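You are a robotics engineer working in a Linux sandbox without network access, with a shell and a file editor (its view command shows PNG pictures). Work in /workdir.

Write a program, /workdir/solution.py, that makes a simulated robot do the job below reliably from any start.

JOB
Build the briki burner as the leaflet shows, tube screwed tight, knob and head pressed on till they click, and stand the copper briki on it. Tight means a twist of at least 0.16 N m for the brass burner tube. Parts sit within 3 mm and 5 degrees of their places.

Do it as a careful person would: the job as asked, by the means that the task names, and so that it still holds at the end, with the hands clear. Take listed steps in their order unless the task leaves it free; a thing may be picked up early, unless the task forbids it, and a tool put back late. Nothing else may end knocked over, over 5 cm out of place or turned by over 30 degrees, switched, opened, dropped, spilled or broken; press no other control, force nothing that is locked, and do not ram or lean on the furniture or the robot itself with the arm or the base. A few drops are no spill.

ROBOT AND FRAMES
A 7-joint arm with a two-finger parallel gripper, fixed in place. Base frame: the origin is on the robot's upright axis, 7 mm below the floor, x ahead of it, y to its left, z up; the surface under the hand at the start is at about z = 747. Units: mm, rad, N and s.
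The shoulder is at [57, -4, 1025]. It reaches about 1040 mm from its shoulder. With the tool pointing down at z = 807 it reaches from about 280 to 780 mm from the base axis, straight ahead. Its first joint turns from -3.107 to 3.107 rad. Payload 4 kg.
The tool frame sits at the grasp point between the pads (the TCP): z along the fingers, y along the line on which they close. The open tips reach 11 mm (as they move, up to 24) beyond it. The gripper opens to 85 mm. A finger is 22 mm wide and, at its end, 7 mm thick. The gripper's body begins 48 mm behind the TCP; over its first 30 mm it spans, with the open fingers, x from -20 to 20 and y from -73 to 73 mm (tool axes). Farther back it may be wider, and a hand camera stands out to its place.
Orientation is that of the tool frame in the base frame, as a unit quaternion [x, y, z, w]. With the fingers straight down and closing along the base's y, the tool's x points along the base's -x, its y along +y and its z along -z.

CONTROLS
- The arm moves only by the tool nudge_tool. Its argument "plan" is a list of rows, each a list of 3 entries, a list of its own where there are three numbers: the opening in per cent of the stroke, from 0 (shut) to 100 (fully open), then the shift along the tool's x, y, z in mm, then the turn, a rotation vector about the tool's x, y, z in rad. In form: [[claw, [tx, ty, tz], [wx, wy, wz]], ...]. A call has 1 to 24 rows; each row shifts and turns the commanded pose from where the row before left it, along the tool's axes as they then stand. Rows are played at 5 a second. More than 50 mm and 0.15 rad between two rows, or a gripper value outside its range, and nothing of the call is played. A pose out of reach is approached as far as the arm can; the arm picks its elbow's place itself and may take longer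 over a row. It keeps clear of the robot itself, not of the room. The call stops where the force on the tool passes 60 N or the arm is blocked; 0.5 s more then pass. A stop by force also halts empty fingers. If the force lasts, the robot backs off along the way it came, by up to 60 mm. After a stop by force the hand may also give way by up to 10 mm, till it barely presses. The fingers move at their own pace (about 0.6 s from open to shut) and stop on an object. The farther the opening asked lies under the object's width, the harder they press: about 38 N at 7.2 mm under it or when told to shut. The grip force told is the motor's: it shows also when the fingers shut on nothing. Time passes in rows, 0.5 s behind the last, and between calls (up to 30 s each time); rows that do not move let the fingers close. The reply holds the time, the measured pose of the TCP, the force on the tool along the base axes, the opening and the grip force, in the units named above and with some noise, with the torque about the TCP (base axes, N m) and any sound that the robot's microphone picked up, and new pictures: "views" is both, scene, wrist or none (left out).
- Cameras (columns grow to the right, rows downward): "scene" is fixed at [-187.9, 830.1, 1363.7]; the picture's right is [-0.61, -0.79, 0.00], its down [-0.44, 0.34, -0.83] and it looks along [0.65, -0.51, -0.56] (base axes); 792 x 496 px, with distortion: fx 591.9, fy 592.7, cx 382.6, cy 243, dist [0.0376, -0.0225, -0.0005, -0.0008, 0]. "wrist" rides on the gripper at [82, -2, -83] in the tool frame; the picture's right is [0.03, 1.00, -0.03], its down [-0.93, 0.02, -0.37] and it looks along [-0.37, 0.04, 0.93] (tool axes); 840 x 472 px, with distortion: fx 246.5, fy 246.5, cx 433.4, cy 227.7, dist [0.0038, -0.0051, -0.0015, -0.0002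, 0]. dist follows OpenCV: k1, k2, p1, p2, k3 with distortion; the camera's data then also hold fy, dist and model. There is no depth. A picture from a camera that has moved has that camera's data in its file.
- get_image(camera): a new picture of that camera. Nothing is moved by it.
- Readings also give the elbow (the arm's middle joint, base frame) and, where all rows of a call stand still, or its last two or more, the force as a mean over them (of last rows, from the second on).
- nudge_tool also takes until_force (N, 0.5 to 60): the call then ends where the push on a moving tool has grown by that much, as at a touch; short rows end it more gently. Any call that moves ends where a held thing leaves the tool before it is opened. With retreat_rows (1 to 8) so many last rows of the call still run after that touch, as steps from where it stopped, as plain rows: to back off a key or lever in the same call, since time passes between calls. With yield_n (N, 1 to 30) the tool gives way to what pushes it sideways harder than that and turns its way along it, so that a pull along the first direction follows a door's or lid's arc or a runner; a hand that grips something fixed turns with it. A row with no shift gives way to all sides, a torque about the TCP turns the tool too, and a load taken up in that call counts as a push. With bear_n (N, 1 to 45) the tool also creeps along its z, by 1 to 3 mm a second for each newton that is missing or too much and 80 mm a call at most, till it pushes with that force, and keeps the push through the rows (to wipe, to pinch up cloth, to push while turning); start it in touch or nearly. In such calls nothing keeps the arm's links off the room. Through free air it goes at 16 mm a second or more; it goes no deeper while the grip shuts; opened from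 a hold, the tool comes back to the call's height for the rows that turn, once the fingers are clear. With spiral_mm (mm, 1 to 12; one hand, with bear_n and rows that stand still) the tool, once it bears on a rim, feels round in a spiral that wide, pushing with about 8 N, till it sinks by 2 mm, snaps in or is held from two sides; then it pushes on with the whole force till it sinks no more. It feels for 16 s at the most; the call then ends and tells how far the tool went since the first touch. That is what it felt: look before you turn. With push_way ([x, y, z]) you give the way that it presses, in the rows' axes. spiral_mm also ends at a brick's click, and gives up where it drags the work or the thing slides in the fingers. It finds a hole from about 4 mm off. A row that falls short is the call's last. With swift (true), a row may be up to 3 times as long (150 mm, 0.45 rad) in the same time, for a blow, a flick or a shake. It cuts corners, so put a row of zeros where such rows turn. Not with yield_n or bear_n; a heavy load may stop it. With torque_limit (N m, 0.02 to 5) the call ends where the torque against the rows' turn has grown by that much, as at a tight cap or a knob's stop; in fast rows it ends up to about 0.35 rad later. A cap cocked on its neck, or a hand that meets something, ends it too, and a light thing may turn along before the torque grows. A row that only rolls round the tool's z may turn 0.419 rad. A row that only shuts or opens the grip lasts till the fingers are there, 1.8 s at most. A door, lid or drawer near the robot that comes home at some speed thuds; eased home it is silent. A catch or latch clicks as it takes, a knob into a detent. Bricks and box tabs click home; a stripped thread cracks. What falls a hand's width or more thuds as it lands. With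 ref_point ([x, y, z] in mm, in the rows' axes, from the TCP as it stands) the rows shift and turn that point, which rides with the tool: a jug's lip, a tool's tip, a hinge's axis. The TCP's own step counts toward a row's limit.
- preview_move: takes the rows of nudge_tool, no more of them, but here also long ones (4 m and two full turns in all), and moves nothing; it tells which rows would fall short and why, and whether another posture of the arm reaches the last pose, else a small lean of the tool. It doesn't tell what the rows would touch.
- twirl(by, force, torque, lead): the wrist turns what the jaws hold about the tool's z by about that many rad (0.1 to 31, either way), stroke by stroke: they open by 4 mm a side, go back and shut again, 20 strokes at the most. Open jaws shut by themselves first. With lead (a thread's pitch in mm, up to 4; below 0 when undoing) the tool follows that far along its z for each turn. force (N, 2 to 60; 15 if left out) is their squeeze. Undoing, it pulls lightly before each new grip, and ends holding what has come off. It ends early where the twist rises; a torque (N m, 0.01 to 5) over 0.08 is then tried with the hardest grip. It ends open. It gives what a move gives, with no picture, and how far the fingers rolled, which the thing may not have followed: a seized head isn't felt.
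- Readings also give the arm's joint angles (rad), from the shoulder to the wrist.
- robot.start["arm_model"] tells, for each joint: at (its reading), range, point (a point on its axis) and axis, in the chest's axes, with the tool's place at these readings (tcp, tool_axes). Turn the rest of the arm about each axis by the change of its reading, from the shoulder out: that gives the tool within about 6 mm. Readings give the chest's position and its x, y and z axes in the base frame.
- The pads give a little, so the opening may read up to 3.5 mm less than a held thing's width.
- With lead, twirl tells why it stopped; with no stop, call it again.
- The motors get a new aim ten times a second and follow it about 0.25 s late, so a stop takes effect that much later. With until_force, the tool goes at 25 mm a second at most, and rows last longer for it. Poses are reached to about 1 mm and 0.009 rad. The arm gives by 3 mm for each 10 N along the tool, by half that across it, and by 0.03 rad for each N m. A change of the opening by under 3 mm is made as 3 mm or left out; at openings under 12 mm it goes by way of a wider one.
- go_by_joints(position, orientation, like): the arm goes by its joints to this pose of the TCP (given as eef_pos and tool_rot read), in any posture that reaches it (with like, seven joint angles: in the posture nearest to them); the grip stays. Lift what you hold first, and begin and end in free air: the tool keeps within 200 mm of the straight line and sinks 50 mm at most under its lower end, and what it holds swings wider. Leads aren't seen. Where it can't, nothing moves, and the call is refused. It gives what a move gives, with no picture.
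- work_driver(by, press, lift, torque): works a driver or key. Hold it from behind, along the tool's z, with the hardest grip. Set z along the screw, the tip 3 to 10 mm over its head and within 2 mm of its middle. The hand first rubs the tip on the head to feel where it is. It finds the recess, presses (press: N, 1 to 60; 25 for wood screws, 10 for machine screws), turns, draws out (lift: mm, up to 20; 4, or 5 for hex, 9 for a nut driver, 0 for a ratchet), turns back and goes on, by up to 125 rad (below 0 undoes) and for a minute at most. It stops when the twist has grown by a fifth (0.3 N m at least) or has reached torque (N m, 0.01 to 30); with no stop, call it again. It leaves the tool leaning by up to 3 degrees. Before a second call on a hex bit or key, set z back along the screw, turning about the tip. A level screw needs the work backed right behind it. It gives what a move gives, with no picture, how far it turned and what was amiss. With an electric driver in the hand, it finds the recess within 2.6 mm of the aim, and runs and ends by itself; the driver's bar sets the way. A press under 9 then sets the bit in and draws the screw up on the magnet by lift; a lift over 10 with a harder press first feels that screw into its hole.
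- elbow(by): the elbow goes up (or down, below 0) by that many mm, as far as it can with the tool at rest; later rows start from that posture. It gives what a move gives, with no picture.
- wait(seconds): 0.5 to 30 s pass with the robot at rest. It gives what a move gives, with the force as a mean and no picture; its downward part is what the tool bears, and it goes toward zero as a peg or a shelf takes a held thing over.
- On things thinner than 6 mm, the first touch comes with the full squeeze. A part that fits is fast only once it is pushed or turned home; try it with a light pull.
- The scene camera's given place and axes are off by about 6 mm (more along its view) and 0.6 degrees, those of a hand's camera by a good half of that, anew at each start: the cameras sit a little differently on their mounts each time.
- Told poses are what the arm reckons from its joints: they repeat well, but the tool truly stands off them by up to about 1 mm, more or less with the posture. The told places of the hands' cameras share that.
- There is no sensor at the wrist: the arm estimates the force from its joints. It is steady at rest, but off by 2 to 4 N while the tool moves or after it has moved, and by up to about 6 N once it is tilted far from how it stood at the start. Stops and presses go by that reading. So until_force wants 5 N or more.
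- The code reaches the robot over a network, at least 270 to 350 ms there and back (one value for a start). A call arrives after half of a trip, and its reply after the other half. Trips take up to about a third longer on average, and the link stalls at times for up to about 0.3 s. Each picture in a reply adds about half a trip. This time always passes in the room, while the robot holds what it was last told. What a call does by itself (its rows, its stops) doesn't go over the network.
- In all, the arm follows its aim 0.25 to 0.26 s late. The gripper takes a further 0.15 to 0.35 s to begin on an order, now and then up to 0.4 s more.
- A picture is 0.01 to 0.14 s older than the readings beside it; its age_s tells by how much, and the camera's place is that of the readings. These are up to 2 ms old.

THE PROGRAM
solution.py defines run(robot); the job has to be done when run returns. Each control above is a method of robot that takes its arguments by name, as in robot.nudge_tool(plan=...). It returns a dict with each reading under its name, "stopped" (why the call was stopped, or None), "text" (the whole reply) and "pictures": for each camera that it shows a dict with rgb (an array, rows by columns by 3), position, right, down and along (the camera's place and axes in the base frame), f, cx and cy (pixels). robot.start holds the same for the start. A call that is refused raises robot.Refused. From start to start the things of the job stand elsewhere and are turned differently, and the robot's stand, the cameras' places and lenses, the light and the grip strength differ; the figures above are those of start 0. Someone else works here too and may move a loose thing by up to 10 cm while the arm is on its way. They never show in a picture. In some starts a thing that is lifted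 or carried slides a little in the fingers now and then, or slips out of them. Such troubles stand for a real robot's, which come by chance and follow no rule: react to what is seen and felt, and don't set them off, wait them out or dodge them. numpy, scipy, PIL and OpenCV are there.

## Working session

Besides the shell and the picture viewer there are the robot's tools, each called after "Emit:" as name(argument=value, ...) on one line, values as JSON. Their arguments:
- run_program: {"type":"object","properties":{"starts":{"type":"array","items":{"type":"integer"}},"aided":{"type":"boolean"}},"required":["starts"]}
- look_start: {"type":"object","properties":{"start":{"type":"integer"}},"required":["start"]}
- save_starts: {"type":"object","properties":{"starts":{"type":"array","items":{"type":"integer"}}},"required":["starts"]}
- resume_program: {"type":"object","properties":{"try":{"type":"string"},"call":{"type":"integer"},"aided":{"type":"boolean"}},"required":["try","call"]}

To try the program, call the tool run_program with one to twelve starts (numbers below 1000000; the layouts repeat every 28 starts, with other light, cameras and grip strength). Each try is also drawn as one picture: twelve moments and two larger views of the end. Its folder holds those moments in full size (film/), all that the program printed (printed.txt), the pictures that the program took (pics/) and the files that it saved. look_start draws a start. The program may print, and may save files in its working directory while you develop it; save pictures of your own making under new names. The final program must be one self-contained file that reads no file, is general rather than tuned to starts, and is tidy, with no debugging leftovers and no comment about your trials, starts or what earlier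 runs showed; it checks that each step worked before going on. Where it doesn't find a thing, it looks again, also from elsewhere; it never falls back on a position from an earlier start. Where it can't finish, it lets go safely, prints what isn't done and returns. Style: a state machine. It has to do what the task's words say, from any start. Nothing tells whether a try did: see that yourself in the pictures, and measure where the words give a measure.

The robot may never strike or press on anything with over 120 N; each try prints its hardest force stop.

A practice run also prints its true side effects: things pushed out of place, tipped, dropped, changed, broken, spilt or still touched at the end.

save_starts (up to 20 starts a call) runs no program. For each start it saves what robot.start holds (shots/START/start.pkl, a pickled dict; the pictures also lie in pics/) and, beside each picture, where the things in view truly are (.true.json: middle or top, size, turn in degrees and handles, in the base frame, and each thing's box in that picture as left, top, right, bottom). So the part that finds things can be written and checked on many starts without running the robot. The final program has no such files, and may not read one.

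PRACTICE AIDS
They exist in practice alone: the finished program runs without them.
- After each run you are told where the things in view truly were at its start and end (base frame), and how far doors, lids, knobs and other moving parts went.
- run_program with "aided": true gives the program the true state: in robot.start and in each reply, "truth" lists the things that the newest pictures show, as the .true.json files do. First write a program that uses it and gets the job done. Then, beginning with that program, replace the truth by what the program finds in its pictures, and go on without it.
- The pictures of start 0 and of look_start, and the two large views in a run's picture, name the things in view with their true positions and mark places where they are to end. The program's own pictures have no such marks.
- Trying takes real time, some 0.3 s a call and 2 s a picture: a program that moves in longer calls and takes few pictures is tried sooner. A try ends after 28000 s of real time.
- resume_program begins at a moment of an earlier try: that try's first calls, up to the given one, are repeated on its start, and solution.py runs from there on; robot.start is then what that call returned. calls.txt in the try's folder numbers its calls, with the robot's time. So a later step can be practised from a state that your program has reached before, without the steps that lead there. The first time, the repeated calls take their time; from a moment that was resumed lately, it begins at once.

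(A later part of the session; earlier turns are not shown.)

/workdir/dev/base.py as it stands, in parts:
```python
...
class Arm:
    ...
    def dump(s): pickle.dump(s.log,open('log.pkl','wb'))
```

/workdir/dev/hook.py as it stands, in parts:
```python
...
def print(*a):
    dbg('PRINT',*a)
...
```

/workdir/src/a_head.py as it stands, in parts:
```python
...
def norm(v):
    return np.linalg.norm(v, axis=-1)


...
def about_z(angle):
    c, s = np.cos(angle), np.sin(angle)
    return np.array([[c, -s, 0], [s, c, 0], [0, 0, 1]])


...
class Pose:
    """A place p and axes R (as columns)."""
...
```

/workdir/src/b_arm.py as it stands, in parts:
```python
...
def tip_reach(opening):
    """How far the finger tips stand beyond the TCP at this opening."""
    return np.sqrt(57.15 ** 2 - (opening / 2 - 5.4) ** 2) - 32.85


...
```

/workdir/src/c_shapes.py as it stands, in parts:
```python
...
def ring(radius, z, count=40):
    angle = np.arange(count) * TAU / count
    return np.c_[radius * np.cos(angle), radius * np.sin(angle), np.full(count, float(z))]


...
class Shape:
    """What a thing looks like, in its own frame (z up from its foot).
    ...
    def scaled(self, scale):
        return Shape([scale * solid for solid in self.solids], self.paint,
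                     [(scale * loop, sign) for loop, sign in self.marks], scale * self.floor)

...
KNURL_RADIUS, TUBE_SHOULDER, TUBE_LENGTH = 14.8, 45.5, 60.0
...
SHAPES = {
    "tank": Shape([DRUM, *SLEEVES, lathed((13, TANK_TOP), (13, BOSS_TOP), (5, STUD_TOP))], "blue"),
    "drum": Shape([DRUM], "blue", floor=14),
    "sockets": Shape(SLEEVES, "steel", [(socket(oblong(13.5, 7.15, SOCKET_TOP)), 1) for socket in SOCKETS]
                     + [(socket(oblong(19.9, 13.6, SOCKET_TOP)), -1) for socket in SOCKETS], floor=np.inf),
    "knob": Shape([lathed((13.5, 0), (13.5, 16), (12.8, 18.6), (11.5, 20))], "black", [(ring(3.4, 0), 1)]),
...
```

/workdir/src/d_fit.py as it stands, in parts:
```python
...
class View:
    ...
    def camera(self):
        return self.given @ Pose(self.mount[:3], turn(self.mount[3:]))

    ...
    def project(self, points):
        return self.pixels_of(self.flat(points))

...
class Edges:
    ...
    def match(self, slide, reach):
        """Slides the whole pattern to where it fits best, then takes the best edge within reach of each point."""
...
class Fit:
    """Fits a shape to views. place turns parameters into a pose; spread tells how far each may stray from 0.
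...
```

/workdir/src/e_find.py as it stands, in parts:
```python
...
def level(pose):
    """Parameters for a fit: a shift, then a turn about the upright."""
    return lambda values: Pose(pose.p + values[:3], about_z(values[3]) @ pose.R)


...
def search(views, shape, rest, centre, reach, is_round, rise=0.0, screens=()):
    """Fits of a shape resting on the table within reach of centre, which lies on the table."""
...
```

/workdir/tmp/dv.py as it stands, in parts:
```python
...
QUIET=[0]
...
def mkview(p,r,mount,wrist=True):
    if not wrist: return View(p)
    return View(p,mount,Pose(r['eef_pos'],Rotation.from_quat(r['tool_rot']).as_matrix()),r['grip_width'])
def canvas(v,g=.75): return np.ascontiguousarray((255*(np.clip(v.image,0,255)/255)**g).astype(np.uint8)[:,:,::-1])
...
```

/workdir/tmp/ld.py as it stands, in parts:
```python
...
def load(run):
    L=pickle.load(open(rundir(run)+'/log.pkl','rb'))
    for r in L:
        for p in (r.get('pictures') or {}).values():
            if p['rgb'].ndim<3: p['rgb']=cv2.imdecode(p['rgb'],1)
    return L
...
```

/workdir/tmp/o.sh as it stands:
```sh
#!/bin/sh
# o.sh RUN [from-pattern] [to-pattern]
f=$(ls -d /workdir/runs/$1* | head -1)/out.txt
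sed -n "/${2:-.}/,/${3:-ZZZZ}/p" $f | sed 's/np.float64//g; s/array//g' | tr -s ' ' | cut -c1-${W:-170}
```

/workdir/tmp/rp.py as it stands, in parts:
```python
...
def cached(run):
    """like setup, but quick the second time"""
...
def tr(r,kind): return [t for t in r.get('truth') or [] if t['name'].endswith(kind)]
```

View /workdir/tmp/o.png

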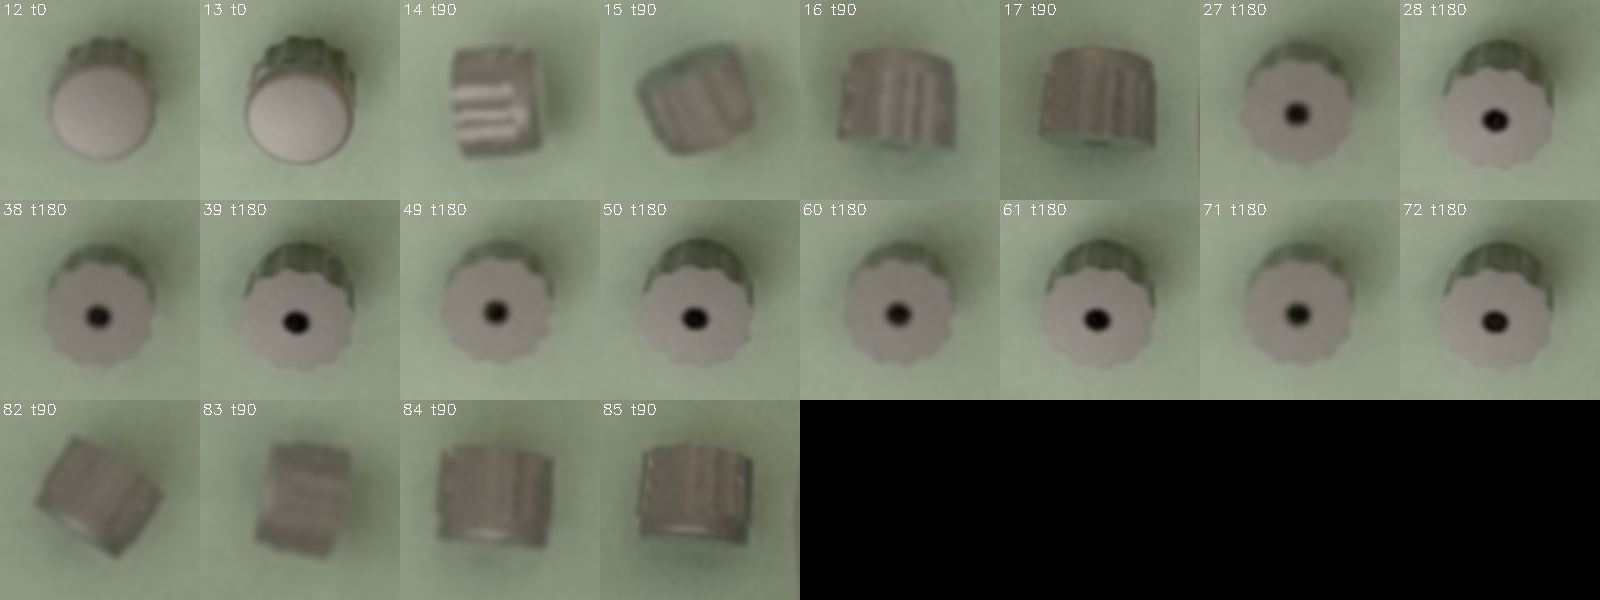

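```bash
cd /workdir; W=190 tmp/o.sh 052_start154 "STATE choose tube" "PRINT tube: turned" | grep -v REFUSED | tail -48; cd tmp; cat > t72.py <<'E'
from rp import *
job,L,P,V=cached('052_start154');b=job.bench
ims=[]
for k,p in enumerate(P):
    t=tr(p[2],'tube')
    if not t or k<24 or k>75: continue
    t=t[0]
    v=V(k);c=np.array(t['centre']);px=v.project(c);d=norm(v.camera.p-c)
    if d>330: continue
    print(k,p[0],t['centre'],t['tilt'],t['yaw'],round(d))
    z=260/(110*v.focal[0]/d);M=np.array([[z,0,130-z*px[0]],[0,z,130-z*px[1]]]);im=cv2.warpAffine(canvas(v,.7),M,(260,260),flags=cv2.INTER_CUBIC)
    cv2.putText(im,'%d t%d'%(k,t['tilt']),(2,14),0,.5,(255,255,255));ims.append(im)
ims=ims[:24];ims+=[ims[0]*0]*(-len(ims)%6)
cv2.imwrite('o.png',np.vstack([np.hstack(ims[i:i+6]) for i in range(0,len(ims),6)]))
E
python3 t72.py
```

```text
 #79 go<move<release t250 [510.8, 249.0, 783.9] F [-2.2, -2.1, 3.8] w 24.8 q3 -0.02
 #80 go<move<rise t252 [510.4, 248.5, 833.6] F [-1.6, -2.7, 3.0] w 24.8 q3 -0.03
STATE choose tube
grasp seats 0.37 0.00
STATE approach tube
 #81 grip<approach t254 [510.6, 248.5, 833.4] F [-1.7, -2.8, 2.8] w 36.8 q3 -0.03
 #82 go<move<travel t256 [511.3, 248.5, 914.0] F [-2.2, -2.1, 2.1] w 36.8 q3 -0.02
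 #83 swing<travel<approach t260 [738.5, 169.4, 886.7] F [-2.1, -2.3, 2.1] w 36.8 q3 -0.01
 #84 swing<travel<approach t264 [517.0, 286.0, 914.2] F [-0.6, -1.4, 0.1] w 36.8 q3 -0.03
 #85 go<move<travel t265 [517.3, 286.1, 894.8] F [-0.6, -1.1, 1.9] w 36.8 q3 -0.03
sight tube [-1.38 -0.52 0. 0. ] q 0.80 in 0.98 shown 1.00 ERR [-1.6 -1.6 -0.7] 0.0 tilt 0
 #86 go<move<approach t267 [516.1, 285.9, 829.3] F [0.3, 0.4, 1.6] w 36.8 q3 -0.03
sight tube [-0.68 -0.13 0. 0. ] q 0.30 in 0.92 shown 1.00 ERR [-2.3 -1.7 -0.7] 0.0 tilt 0
STATE pick tube
 #87 go<move<pick t269 [516.3, 285.4, 819.6] F [-1.1, -0.5, 1.2] w 36.8 q3 -0.00
 #88 go<feel<pick {'until_force': 10} t272 [515.5, 284.8, 783.9] F [0.7, -2.1, 1.5] w 36.8 q3 -0.00
 #89 grip<pick t274 [515.5, 284.7, 784.1] F [0.8, -2.0, 1.9] w 19.6 q3 -0.00
 #90 go<move<rise t276 [515.7, 284.9, 829.2] F [-0.8, -1.5, -1.6] w 19.6 q3 -0.00
STATE carry tube
 #91 swing<travel<carry t278 [402.2, 375.0, 903.2] F [-0.3, -0.3, -1.1] w 19.6 q3 -0.01
 TRUE tube [ 2.33 -0.11 -0.61] tilt 0 vs 0 w 19.6
slide 5.9 0.50
tank [ 0.11 -0.14 0. 0. ] q 1.00 n 98 shown 0.99 ERR [-0.1 -0.8 0. ] -0.7 tilt 0
STATE lower tube
 #92 go<feel<lower {'until_force': 9} t280 [403.5, 375.3, 877.3] F [-2.3, -0.8, 1.4] w 19.6 q3 -0.01
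 TRUE tube [ 2.26 -0.34 -6.39] tilt 0 vs 0 w 19.6
slide 5.3 0.36
tank [-0.19 -0.02 0. 0. ] q 1.00 n 95 shown 0.86 ERR [-0.3 -0.8 0. ] -0.7 tilt 0
 #93 go<feel<lower {'until_force': 7.0} t283 [403.1, 375.4, 871.7] F [0.1, -1.1, 0.3] w 19.6 q3 -0.01
 #94 go<feel<lower {'until_force': 7.0} t286 [402.9, 375.5, 851.4] F [-1.1, -0.8, 1.2] w 19.6 q3 -0.01
 | stopped in row 10: the force on the tool changed by as much as was asked; the commanded pose now lies on the row's line, as far along as the tool got
height 4.7 entry 10.9
 TRUE tube [ 3.25 -0.5 -6.29] tilt 0 vs 0 w 19.6
STATE screw tube
 #95 bear<screw {'bear_n': 10} t288 [403.0, 375.8, 851.4] F [-2.5, -2.5, 9.9] w 19.6 q3 -0.01
 #96 twirl<screw {'by': 20.0, 'force': 20, 'torque': 0.1, 'lead': 1.5} t311 [404.0, 373.3, 848.2] F [-1.0, -0.6, -0.2] w 0.0 q3 0.04
 | fingers rolled: 3.491
 | strokes: 2
 | stopped: the grip shut on nothing
 #97 twirl<screw {'by': 20.0, 'force': 20, 'torque': 0.1, 'lead': 1.5} t314 [404.0, 373.3, 848.2] F [-0.9, -0.5, 0.0] w 0.0 q3 0.04
 | fingers rolled: 0.0
 | strokes: 0
 | stopped: the jaws are shut, and hold nothing
 #98 twirl<screw {'by': 20.0, 'force': 20, 'torque': 0.1, 'lead': 1.5} t316 [404.0, 373.3, 848.2] F [-1.0, -0.5, -0.2] w 0.0 q3 0.04
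 | fingers rolled: 0.0
 | strokes: 0
 | stopped: the jaws are shut, and hold nothing
PRINT tube: turned by 3 rad, to a twist of 0.00 N m
25 look<sight<carry [471.0, 229.0, 751.0] 98 -105.0 302
26 look<sight<lower [471.0, 229.0, 751.0] 98 -105.0 272
27 look<confirm<check [471.0, 229.0, 751.0] 98 -105.0 287
29 look<confirm<check [471.0, 229.0, 751.0] 98 -105.0 294
30 look<sight<approach [471.0, 229.0, 751.0] 98 -105.0 201
31 look<sight<approach [471.0, 229.0, 751.0] 98 -105.0 154
32 look<sight<approach [518.0, 287.0, 767.0] 0 -100.0 225
33 look<sight<approach [518.0, 287.0, 767.0] 0 -100.0 165
34 look<sight<carry [404.0, 377.0, 886.0] 0 -76.0 128
35 look<sight<lower [405.0, 377.0, 860.0] 0 -76.0 128
36 look<look_at<looks_round [396.0, 319.0, 793.0] 98 179.0 242
37 look<confirm<check [396.0, 319.0, 793.0] 98 179.0 242
38 look<look_at<looks_round [396.0, 318.0, 793.0] 99 179.0 242
39 look<confirm<check [396.0, 318.0, 793.0] 99 179.0 242
40 look<look_at<looks_round [398.0, 315.0, 793.0] 100 -178.0 243
41 look<confirm<check [398.0, 315.0, 793.0] 100 -178.0 242
42 look<look_at<looks_round [398.0, 314.0, 793.0] 100 -177.0 242
43 look<confirm<check [398.0, 314.0, 793.0] 100 -177.0 242
44 look<look_at<looks_round [397.0, 310.0, 792.0] 102 -176.0 245
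45 look<confirm<check [397.0, 310.0, 792.0] 102 -176.0 244
46 look<look_at<looks_round [450.0, 286.0, 751.0] 98 -106.0 295
47 look<confirm<check [450.0, 286.0, 751.0] 98 -106.0 295
50 look<sight<carry [450.0, 286.0, 751.0] 98 -106.0 269
51 look<confirm<check [450.0, 286.0, 751.0] 98 -106.0 273
56 look<look_at<looks_round [450.0, 286.0, 751.0] 98 -106.0 280
57 look<look_at<looks_round [450.0, 286.0, 751.0] 98 -106.0 326
58 look<look_at<looks_round [450.0, 286.0, 751.0] 98 -106.0 277
```

View /workdir/tmp/o.png

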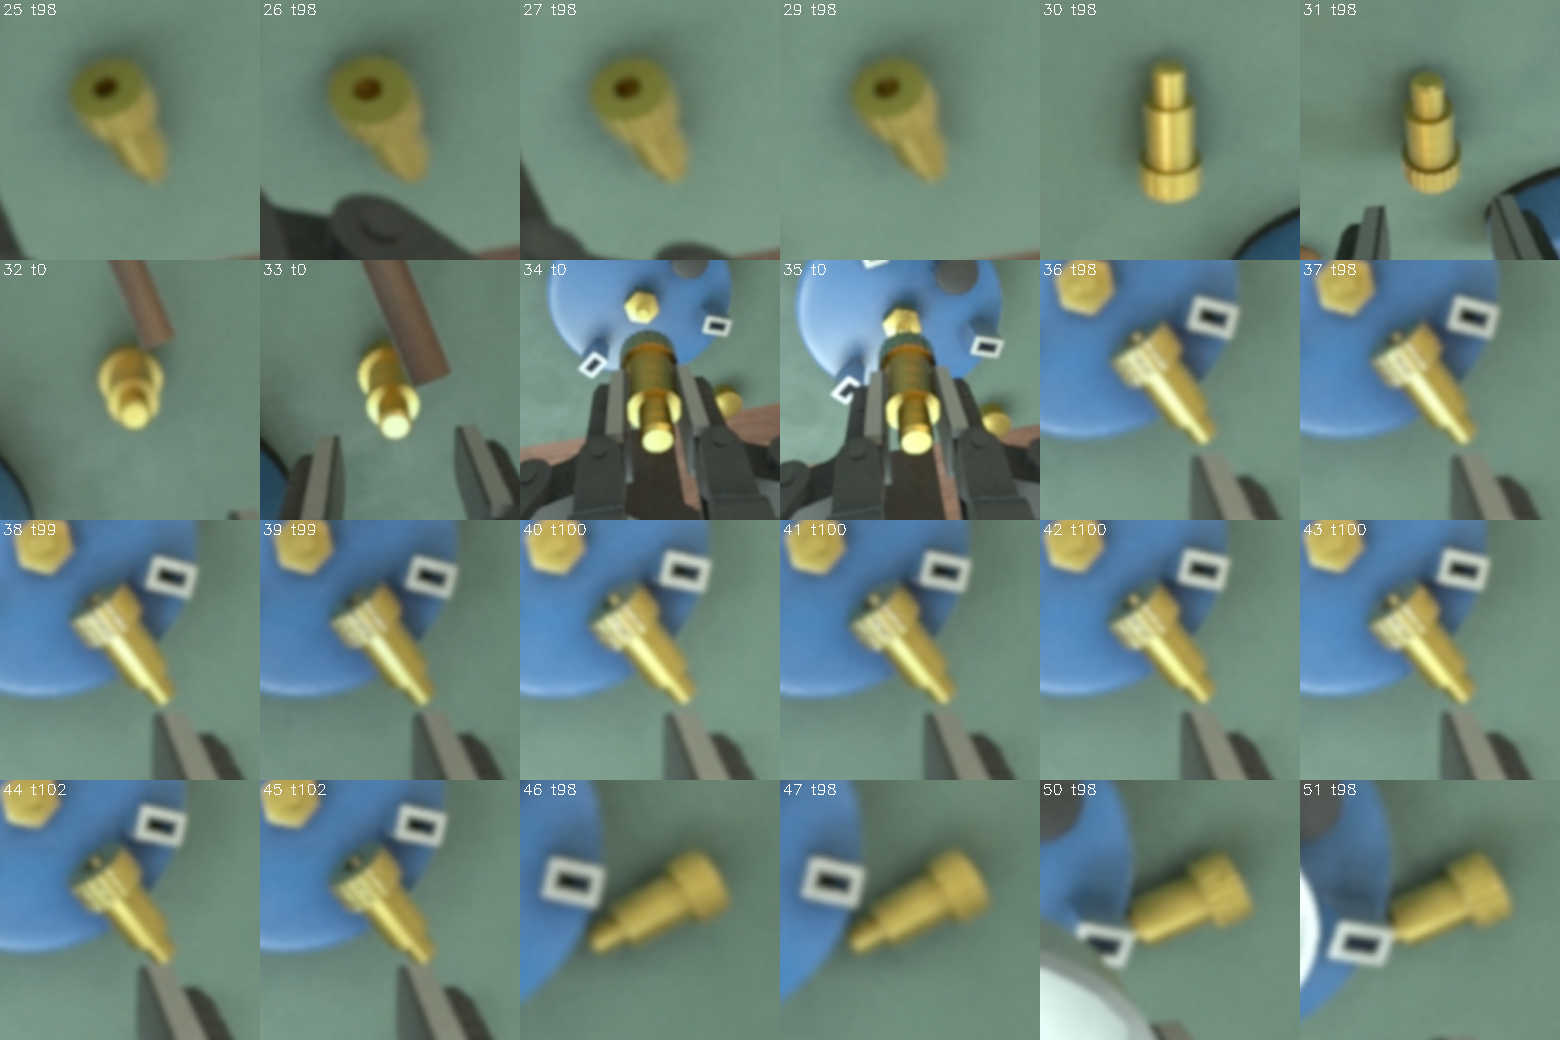

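```bash
cd /workdir
cd tmp; cat > t73.py <<'E'
import glob,re,numpy as np,collections
np.set_printoptions(suppress=True,precision=1,linewidth=200)
D=collections.defaultdict(list);H=collections.defaultdict(list)
for d in sorted(glob.glob('../runs/0[345]*')):
    if d[8:11] not in('034','036','038','043','045','052'): continue
    o=open(d+'/out.txt').read();part=None
    for l in o.split('\n'):
        m=re.match(r'STATE \w+ (\w+)',l)
        if m: part=m[1]
        m=re.match(r'check \[(.*)\]',l)
        if m and '154' not in d: D[part].append([float(x) for x in m[1].split()])
        m=re.match(r'pressed (\S+)',l)
        if m: H[part].append(float(m[1]))
for k,v in D.items():
    v=np.array(v);print(k,len(v),'z',np.percentile(v[:,2],[0,2,10,50,90,98,100]),'xy',np.percentile(np.linalg.norm(v[:,:2],axis=1),[10,50,80,90,98,100]))
for k,v in H.items(): print(k,np.sort(v))
E
python3 t73.py
cat > t74.py <<'E'
from rp import *
QUIET[0]=1
out=[]
for d in sorted(glob.glob('../runs/0[345]*')):
    if d[8:11] not in('034','038','043','045','052'): continue
    o=open(d+'/out.txt').read()
    cal=re.findall(r'^calib \d+ \[.*?\] \[(.*?)\] \[(.*?)\] \[(.*?)\] (\S+)',o,re.M)[-1]
    mount=np.r_[np.array(cal[0].split(),float),np.array(cal[1].split(),float)/1000];s=float(cal[3]);tz=float(cal[2].split()[2])
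    L=pickle.load(open(d+'/log.pkl','rb'))
    for r in L:
        if 'wrist' not in (r.get('pictures') or {}) or 'sight' not in r['tag']: continue
        t=tr(r,'tube')
        if not t or t[0]['tilt']>10: continue
        c=np.array(t[0]['centre']);e=c-r['eef_pos']
        if norm(e[:2])>12 or e[2]<-125: continue
        k=tr(r,'tank')
        if 'approach' not in r['tag'] and (r['grip_width']>30 or e[2]<-45): continue
        out.append((d[8:],mount,s,tz,{a:r[a] for a in('eef_pos','tool_rot','grip_width','tag','pictures')},t[0]))
pickle.dump(out,open('tubes.pkl','wb'));print(len(out))
E
time python3 t74.py
```

```text
179Traceback (most recent call last):
  File "/workdir/tmp/t73.py", line 6, in <module>
    o=open(d+'/out.txt').read();part=None
      ~~~~^^^^^^^^^^^^^^
FileNotFoundError: [Errno 2] No such file or directory: '../runs/036_start100/out.txt'

real	0m2.472s
user	0m1.256s
sys	0m1.340s
```

```bash
cd /workdir/tmp; sed -i "s/'034','036'/'034'/" t73.py; python3 t73.py
cat > t75.py <<'E'
from rp import *
QUIET[0]=1
D=pickle.load(open('tubes.pkl','rb'))
S0=SHAPES['tube']
variants={'plain':S0,'marks':Shape(S0.solids,'brass',[(ring(5.6,TUBE_LENGTH),-1),(ring(10.6,TUBE_SHOULDER),-1)])}
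R={k:[] for k in variants}
for run,mount,s,tz,r,t in D:
    if 'approach' in r['tag']: continue
    p=r['pictures']['wrist'];p['rgb']=cv2.imdecode(p['rgb'],1);v=mkview(p,r,mount);T=v.tool
    foot=np.array(t['centre'])-30*s*Z
    pose=Pose(T.p-(tip_reach(21.2*s)-9+16*s+15.5)*Z,about_z(T.yaw));true=(foot-pose.p)@pose.R
    line='%s true %s'%(run,true.round(1))
    for k,S in variants.items():
        for sx in (0.3,1.5):
            fits=[Fit([v],S.scaled(s),(lambda q:lambda x:q@Pose(x))(pose+-slide*Z),(sx,0.3,5),4) for slide in range(0,41,5)]
            f=max(fits,key=lambda f:f.quality*f.inside);e=(f.pose.p-foot)@pose.R
            line+=' | %.2f %5.1f %5.1f'%(f.quality*f.inside,e[0],e[2]);R.setdefault((k,sx),[]).append([f.quality*f.inside,*e])
    if norm(true)>2.5 or any(abs(x[-1][3])>3 for x in R.values() if x): print(line)
for k,x in R.items():
    if x: x=np.array(x);print(k,len(x),np.percentile(x[:,0],[5,50]),np.median(x[:,1:],0),np.percentile(abs(x[:,1:]),90,axis=0),(abs(x[:,3])>3).sum(),((abs(x[:,3])>3)&(x[:,0]>.45)).sum())
E
time python3 t75.py
```

```text
knob 103 z [0.5 1.1 2.4 4.1 5.  5.3 6.8] xy [0.5 1.3 1.9 2.1 2.3 3.2]
tube 57 z [3.6 3.8 4.1 5.9 7.3 8.6 9. ] xy [0.1 0.2 0.3 0.3 0.4 0.4]
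shield 57 z [-0.1  0.1  0.3  0.7  1.   1.3  1.5] xy [0.4 1.1 1.5 1.6 1.7 1.9]
head 84 z [-3.2 -2.3 -1.2  0.4  6.3  9.8 11.2] xy [0.1 0.6 0.9 1.2 1.5 1.7]
support 165 z [-2.8 -2.3 -1.  -0.1  1.2  1.7  3. ] xy [0.1 0.3 0.6 0.9 1.5 2.8]
briki 60 z [0. 0. 0. 0. 0. 0. 0.] xy [0.4 0.8 1.2 1.6 2.2 2.5]
knob [-0.3 -0.1  0.1  0.1  0.1  0.1  0.2  0.2  0.3  0.3  0.3  0.3  0.3  0.4  0.4  0.4  0.4  0.4  0.5  0.5  0.5  0.5  0.6  0.6  0.6  0.6  0.6  0.7  0.7  0.7  0.7  0.8  0.8  1.1  1.1  1.2  1.2  1.3  1.5
  1.8  2.1  2.2  2.8  3.1  3.7]
head [-0.7 -0.5 -0.5 -0.5 -0.5 -0.5 -0.5 -0.5 -0.4 -0.4 -0.4 -0.3 -0.2 -0.2 -0.2 -0.2 -0.2 -0.2  0.   0.   0.1  0.2  0.2  0.2  0.2  0.3  0.5  0.6  1.3]
034_start86 true [ 1.4 -0.2  1. ] | 0.37  -1.3  -0.6 | 0.47 -11.0  -8.7 | 0.44  -1.4  -0.7 | 0.43  -8.9  -7.4
034_start88 true [ 1.2 -0.4  0.1] | 0.31  -1.1  -0.6 | 0.59 -12.9 -10.2 | 0.42  -1.2  -0.8 | 0.46  -6.8  -5.6
034_start89 true [ 1.8 -0.9  0.7] | 0.29  -1.9  -1.3 | 0.46 -10.8  -8.5 | 0.34  -1.9  -2.2 | 0.32   1.5   0.7
034_start90 true [-0.   1.  -4.1] | 0.81   0.8   1.1 | 0.81   1.4   1.8 | 0.54   0.5   0.2 | 0.62   1.2   1.3
034_start90 true [ 0.3  0.4 -4.8] | 0.44  -0.4   1.0 | 0.44  -5.2   4.0 | 0.37  -0.2   0.3 | 0.38   4.2   4.4
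034_start90 true [ 0.7  1.  -4.4] | 0.70  -0.1   0.0 | 0.80   0.6   1.1 | 0.58  -0.2  -0.4 | 0.57   0.1   0.1
034_start90 true [ 0.2  0.8 -3.5] | 0.38  -0.3  -0.2 | 0.48  -5.0   3.3 | 0.39  -0.1  -0.6 | 0.42   4.2   3.2
034_start91 true [0.3 0.1 0.5] | 0.34  -0.3  -0.8 | 0.34  -9.1  -7.4 | 0.44  -0.2  -0.9 | 0.44   0.5  -0.3
034_start92 true [0.1 0.1 0.7] | 0.39  -0.2  -1.0 | 0.43  -3.9  -4.1 | 0.46  -0.2  -1.4 | 0.45  -2.0  -3.1
034_start93 true [ 0.1  0.4 -1.8] | 0.30  -0.1   0.7 | 0.77 -10.7  -8.6 | 0.40  -0.1   0.4 | 0.39   2.1   2.4
034_start94 true [-0.7 -0.2  0.7] | 0.37   0.5  -0.4 | 0.46  -6.8  -7.0 | 0.43   0.5  -0.6 | 0.44  -0.1  -1.2
034_start95 true [-0.2  0.4  0.9] | 0.38   0.3  -0.1 | 0.44   2.4   1.5 | 0.36   0.2  -1.1 | 0.34   6.5   4.6
038_start112 true [ 0.9  0.1 -0.2] | 0.36  -0.8   0.1 | 0.40  -6.3  -4.0 | 0.42  -0.8  -0.0 | 0.41  -0.8  -0.0
038_start113 true [ 0.4 -0.1  1. ] | 0.30  -0.4  -1.1 | 0.51 -10.2  -8.5 | 0.39  -0.3  -1.5 | 0.39   4.0   2.3
038_start114 true [ 2.3 -1.1  0.3] | 0.29  -2.4  -1.3 | 0.66 -12.0  -9.5 | 0.40  -2.4  -1.4 | 0.41  -5.8  -4.6
038_start115 true [ 0.2  0.1 -0. ] | 0.29   0.4   2.4 | 0.35   1.4   3.2 | 0.32   0.3   0.0 | 0.34   2.4   1.8
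038_start116 true [1.  0.4 1.2] | 0.40  -0.7  -0.3 | 0.66 -11.9 -10.1 | 0.38  -0.5  -0.4 | 0.39   0.8   0.7
038_start117 true [ 3.   0.1 -0. ] | 0.64  -1.9  -1.2 | 0.81  -0.4   0.4 | 0.58  -2.0  -1.8 | 0.65  -0.6  -0.3
038_start117 true [ 2.7  0.1 -0.2] | 0.41  -2.9  -1.5 | 0.54 -11.0  -8.4 | 0.38  -2.5  -2.4 | 0.32 -11.5 -10.6
038_start118 true [ 1.3  0.1 -0.1] | 0.27  -0.9   0.8 | 0.41  -5.1   5.0 | 0.38  -0.7  -0.2 | 0.34   0.3   0.8
038_start119 true [-0.7 -0.7  0.5] | 0.32   0.7  -0.7 | 0.28  -3.9  -4.2 | 0.35   0.9  -0.7 | 0.40  -1.0  -2.1
038_start121 true [ 1.4 -0.   0.4] | 0.31  -1.4 -10.4 | 0.58 -11.5  -9.4 | 0.35  -1.4  -1.5 | 0.41   3.9   3.1
038_start122 true [ 1.4 -0.3  0. ] | 0.33  -1.6  -0.2 | 0.37  -6.1  -4.0 | 0.37  -1.7  -0.3 | 0.45  -5.6  -3.9
043_start103 true [-0.1  0.9 -0.3] | 0.25  -0.1   0.5 | 0.38  -8.0  -5.8 | 0.40  -0.0   0.4 | 0.38  -0.8  -0.2
043_start120 true [0.2 1.  1.5] | 0.42  -0.3  -2.1 | 0.67 -11.9 -12.0 | 0.46  -0.3  -2.2 | 0.49  -4.3  -6.0
043_start123 true [ 1.1  0.5 -0. ] | 0.29  -1.0   0.5 | 0.49  -9.6  -5.6 | 0.34  -1.0  -0.7 | 0.33   3.1   3.0
043_start126 true [ 0.9 -1.5 -0.3] | 0.48  -0.8  -0.4 | 0.40  -5.5  -4.2 | 0.50  -0.7  -0.5 | 0.45   0.3   0.4
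043_start128 true [ 1.5 -0.3 -1.4] | 0.38  -1.4  -1.0 | 0.39  -5.0 -11.1 | 0.41  -1.4  -1.1 | 0.42  -0.5  -0.4
043_start128 true [ 1.6 -0.1 -0.8] | 0.28  -1.7  -0.9 | 0.48 -11.7  -8.8 | 0.36  -1.6  -1.0 | 0.40  -4.3  -3.3
043_start129 true [ 0.4 -1.  -0.1] | 0.19   0.1   2.8 | 0.46   2.1   4.1 | 0.42  -0.0   0.0 | 0.41   0.4   0.4
043_start129 true [ 0.6 -1.3  0.7] | 0.33  -0.5 -10.2 | 0.48 -10.9  -6.6 | 0.32  -0.4  -1.2 | 0.36   3.5   1.9
043_start130 true [-0.8  0.3  0.1] | 0.34   0.2 -23.9 | 0.32  -0.2   0.1 | 0.36   0.8   1.0 | 0.36   1.7   1.8
043_start131 true [ 0.2  0.1 -0.3] | 0.30  -0.1   0.1 | 0.66 -12.2 -10.7 | 0.39   0.0  -0.0 | 0.37   2.8   2.3
045_start133 true [ 2.4 -0.3  0.9] | 0.67  -1.4  -1.0 | 0.70  -0.6  -0.2 | 0.56  -1.4  -0.9 | 0.56  -0.7  -0.3
045_start136 true [ 0.4 -0.2  0.4] | 0.44  -0.3  -0.3 | 0.44  -9.5  -7.3 | 0.49  -0.2  -0.7 | 0.50   1.3   0.7
045_start137 true [ 0.9 -0.1 -3.2] | 0.80  -0.5  -0.6 | 0.82  -0.2  -0.2 | 0.61  -0.7  -0.9 | 0.60  -0.3  -0.5
045_start137 true [ 0.9  0.2 -3.2] | 0.47  -1.1  -1.1 | 0.54  -6.6  -6.6 | 0.43  -1.0  -1.2 | 0.46  -5.7  -6.2
045_start138 true [ 0.4 -0.9  1.1] | 0.29  -0.3  -1.2 | 0.34  -5.0  -4.4 | 0.36  -0.1  -1.4 | 0.34   4.0   1.5
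045_start141 true [ 0.3 -0.3 -0.9] | 0.34  -0.5 -28.1 | 0.35  -6.9  -6.5 | 0.34  -0.4  -0.8 | 0.43  -5.9  -6.0
052_start144 true [-0.2  1.6 -0.1] | 0.28   0.2  -0.2 | 0.45  -8.6  -8.1 | 0.39   0.2  -0.4 | 0.35   2.1   1.2
052_start145 true [ 1.2 -0.2  0.5] | 0.37  -1.2  -1.7 | 0.39  -6.6  -5.8 | 0.45  -1.4  -1.9 | 0.44  -3.1  -3.4
052_start147 true [-0.2  0.1  0.7] | 0.29  -0.4 -29.4 | 0.43 -11.2  -8.6 | 0.39  -0.2  -0.9 | 0.44  -3.5  -3.6
052_start150 true [ 0.4 -0.2  1. ] | 0.33  -0.5  -1.3 | 0.40  -7.5  -6.7 | 0.39  -0.6  -1.4 | 0.41  -0.7  -1.5
052_start152 true [-0.2 -0.1  0.6] | 0.29  -0.4 -26.2 | 0.48 -10.6 -10.6 | 0.30   0.5  -1.0 | 0.39   4.4   2.8
052_start153 true [ 0.6 -0.1  0.4] | 0.24  -0.8 -26.2 | 0.27  -4.4  -0.8 | 0.29  -0.6  -0.2 | 0.26   3.5   2.9
052_start154 true [2.7 0.2 0.8] | 0.53  -2.7  -5.4 | 0.58  -5.6 -12.2 | 0.51  -1.9  -2.8 | 0.50  -0.5  -1.5
052_start154 true [2.3 0.2 0.7] | 0.32  -2.2 -11.7 | 0.47  -3.4   6.3 | 0.44  -2.0  -2.3 | 0.47  -0.1  -0.7
('plain', 0.3) 118 [0.28 0.49] [-0.23  0.11 -0.35] [1.45 1.   2.44] 9 1
('plain', 1.5) 118 [0.34 0.56] [-0.25  0.18 -0.33] [10.76  1.    8.58] 39 22
('marks', 0.3) 118 [0.34 0.46] [-0.23  0.12 -0.58] [1.39 1.   1.51] 0 0
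('marks', 1.5) 118 [0.33 0.46] [ 0.21  0.12 -0.22] [4.22 0.97 3.33] 16 4
real	2m38.683s
user	5m14.610s
sys	0m0.140s
```

```bash
cd /workdir/tmp; cat > t76.py <<'E'
from rp import *
QUIET[0]=1
D=pickle.load(open('tubes.pkl','rb'))
S0=SHAPES['tube']
M=[(ring(5.6,TUBE_LENGTH),-1),(ring(10.6,TUBE_SHOULDER),-1)]
variants={'plain':S0,'marks':Shape(S0.solids,'brass',M),'marks3':Shape(S0.solids,'brass',M+[(ring(KNURL_RADIUS,16),-1)],floor=15),'floor':Shape(S0.solids,'brass',floor=15),'floor8':Shape(S0.solids,'brass',floor=4)}
R={}
for run,mount,s,tz,r,t in D:
    if 'approach' not in r['tag']: continue
    p=r['pictures']['wrist'];p['rgb']=cv2.imdecode(p['rgb'],1);v=mkview(p,r,mount);T=v.tool
    foot=np.array([*t['centre'][:2],tz]);pose=Pose([*T.p[:2],tz],about_z(T.yaw))
    for k,S in variants.items():
        f=Fit([v],S.scaled(s),level(pose),(4,4,0,0),8);R.setdefault((T.p[2]-tz>120,k),[]).append([f.quality,*((f.pose.p-foot)@pose.R)[:2]])
for k,x in sorted(R.items()):
    x=np.array(x);print(k,len(x),np.percentile(x[:,0],[5,50]),x[:,1:].mean(0),x[:,1:].std(0),abs(x[:,1:]).max(0))
E
time python3 t76.py
```

```text
(np.False_, 'floor') 61 [0.58 0.9 ] [-0.49  0.08] [0.77 0.61] [2.21 1.79]
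(np.False_, 'floor8') 61 [0.6  0.92] [-0.49  0.09] [0.79 0.59] [2.2  1.61]
(np.False_, 'marks') 61 [0.49 0.65] [-0.04  0.09] [0.63 0.54] [1.81 1.18]
(np.False_, 'marks3') 61 [0.49 0.7 ] [0.34 0.12] [0.71 0.54] [2.   1.26]
(np.False_, 'plain') 61 [0.48 0.69] [-0.48  0.09] [0.92 0.54] [3.75 1.2 ]
real	0m16.123s
user	0m29.890s
sys	0m0.281s
```

```bash
cd /workdir/tmp; cat > t77.py <<'E'
import glob,re,numpy as np
np.set_printoptions(suppress=True,precision=2,linewidth=200)
A=[]
f=lambda l:np.array(re.search(r'ERR \[(.*?)\]',l)[1].split(),float)[:2]
for d in sorted(glob.glob('../runs/0[45]*')):
    if d[8:11] not in('045','052'): continue
    o=open(d+'/out.txt').read()
    if 'is built' not in o: continue
    a,b=o.split('STATE centre briki')
    t=[l for l in a.split('\n') if l.startswith('tank') and int(re.search(r' n (\d+)',l)[1])>=20]
    c=[l for l in b.split('\n') if l.startswith('centre')];s=[l for l in b.split('\n') if l.startswith('seated briki')]
    g=[l for l in b.split('\n') if l.startswith('sight briki') and 'tilt 0' in l]
    off=np.array(re.findall(r'check \[(.*)\]',b)[0].split(),float)[:2]
    A.append([f(t[-1]),f(c[0]),f(c[1]),f(s[2]),off,f(g[0]),f(g[1])]);print(d[8:],*A[-1])
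A=np.array(A);print(A.mean(0).T,A.std(0).T,sep='\n')
for i in range(3): print(i,(A[:,3]-A[:,i]).mean(0),(A[:,3]-A[:,i]).std(0))
print((A[:,3]-A[:,1:3].mean(1)).std(0),(A[:,3]-A[:,0:3].mean(1)).std(0))
E
python3 t77.py
```

```text
045_start132 [ 0.8 -0.3] [ 1.  -0.1] [ 0.4 -0.3] [ 0.8 -0.6] [0.74 0.4 ] [ 0.9 -0.1] [0.9 0.3]
045_start134 [ 0.3 -0.4] [ 0.1 -0. ] [ 0.1 -0.3] [-0.8  0.3] [-0.91  0.74] [-0.1  0.4] [-0.5  0.5]
045_start135 [-0.  -0.2] [ 0.7 -0.5] [ 0.2 -0.1] [ 0.8 -0.2] [0.73 0.5 ] [ 0.6 -0.1] [ 0.9 -0.3]
045_start136 [1.1 0.2] [0.7 0.5] [0.5 0.1] [ 1.3 -0.2] [0.91 0.54] [ 0.9 -0.1] [0.9 0.2]
045_start137 [-0.2  0.3] [-0.5  0.5] [-0.7  0.2] [-0.5 -0.3] [0.21 0.39] [ 0.2 -0.6] [ 0.8 -0.7]
045_start138 [-0.2  0.8] [-0.4  0.6] [-0.3  0.5] [-0.9 -0.3] [-0.6   0.71] [-0.6  0.4] [-0.4  0.5]
045_start139 [-0.4 -0.7] [-0.5 -0.6] [-0.5 -0.5] [-0.  -0.4] [ 0.46 -0.21] [-0.6  0.3] [-0.6  0.1]
045_start140 [-0.4  0.2] [-0.4  0.4] [-0.8  0.1] [0.2 0.5] [0.21 0.39] [ 0.2 -0.4] [ 0.3 -0.5]
045_start142 [-0.5 -0.5] [-0.5 -0.2] [-1.  -0.5] [0.1 0.2] [0.21 1.93] [ 0.5 -0.8] [ 0.6 -0.8]
052_start144 [ 1.  -0.6] [ 1.2 -0.5] [ 0.8 -0.9] [ 0.6 -0.3] [1.14 0.42] [ 0.4 -1. ] [ 0.5 -0.5]
052_start145 [-0.9  0.2] [-0.8 -0.2] [-1.  -0.3] [-1.3 -0.5] [ 2.   -1.57] [-0.7  0.1] [-0.4 -0.1]
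052_start146 [-0.3  0.7] [0.  0.5] [-0.1  0.5] [-0.5  0.7] [0.03 0.49] [0.3 0.8] [0.2 0.8]
052_start147 [ 0.2 -0.9] [ 0.1 -0.9] [-0.5 -0.7] [ 0.9 -0.1] [1.36 0.01] [ 0.2 -0.4] [ 0.3 -0.1]
052_start148 [-0.4  0. ] [-0.3 -0.1] [-0.3 -0.7] [-0.4  0. ] [ 0.58 -0.5 ] [-0.1  0.1] [21.3 46.6]
052_start149 [ 0.2 -0.7] [ 0.2 -0.4] [-0.2 -0.4] [ 0.3 -0.5] [-0.46 -0.24] [ 0.1 -0.5] [ 0.2 -0.6]
052_start150 [-0.  -0.3] [ 0.2 -0. ] [ 0.2 -0.2] [-0.6  0.7] [-0.6   0.41] [ 0.6 -0.4] [ 0.6 -0.4]
052_start151 [-0.9  0.9] [-0.7  0.8] [-1.5  0.5] [-0.8  0.3] [0.73 0.01] [0.2 1.3] [0.4 1.4]
052_start152 [-0.7  0.1] [-0.4 -0.2] [-0.2 -0.6] [-0.   0.2] [0.21 0.67] [-0.4  0.3] [-0.4  0.4]
052_start153 [0.2 0.1] [ 0.5 -0.2] [-0.1 -0.5] [-0.5 -0.3] [1.57 0.71] [ 0.2 -1.5] [-0.  -1.4]
052_start155 [-0.5  1. ] [-0.   0.9] [-0.2  0.5] [0.3 0.2] [0.18 0.97] [0.3 0.6] [0.8 0.6]
[[-0.08  0.01 -0.26 -0.05  0.43  0.16  1.32]
 [-0.    0.02 -0.18 -0.03  0.34 -0.08  2.3 ]]
[[ 0.56  0.56  0.55  0.68  0.73  0.45  4.61]
 [ 0.55  0.49  0.44  0.39  0.66  0.64 10.18]]
0 [ 0.03 -0.03] [0.56 0.57]
1 [-0.06 -0.04] [0.54 0.49]
2 [0.21 0.15] [0.63 0.48]
[0.57 0.47] [0.55 0.49]
```

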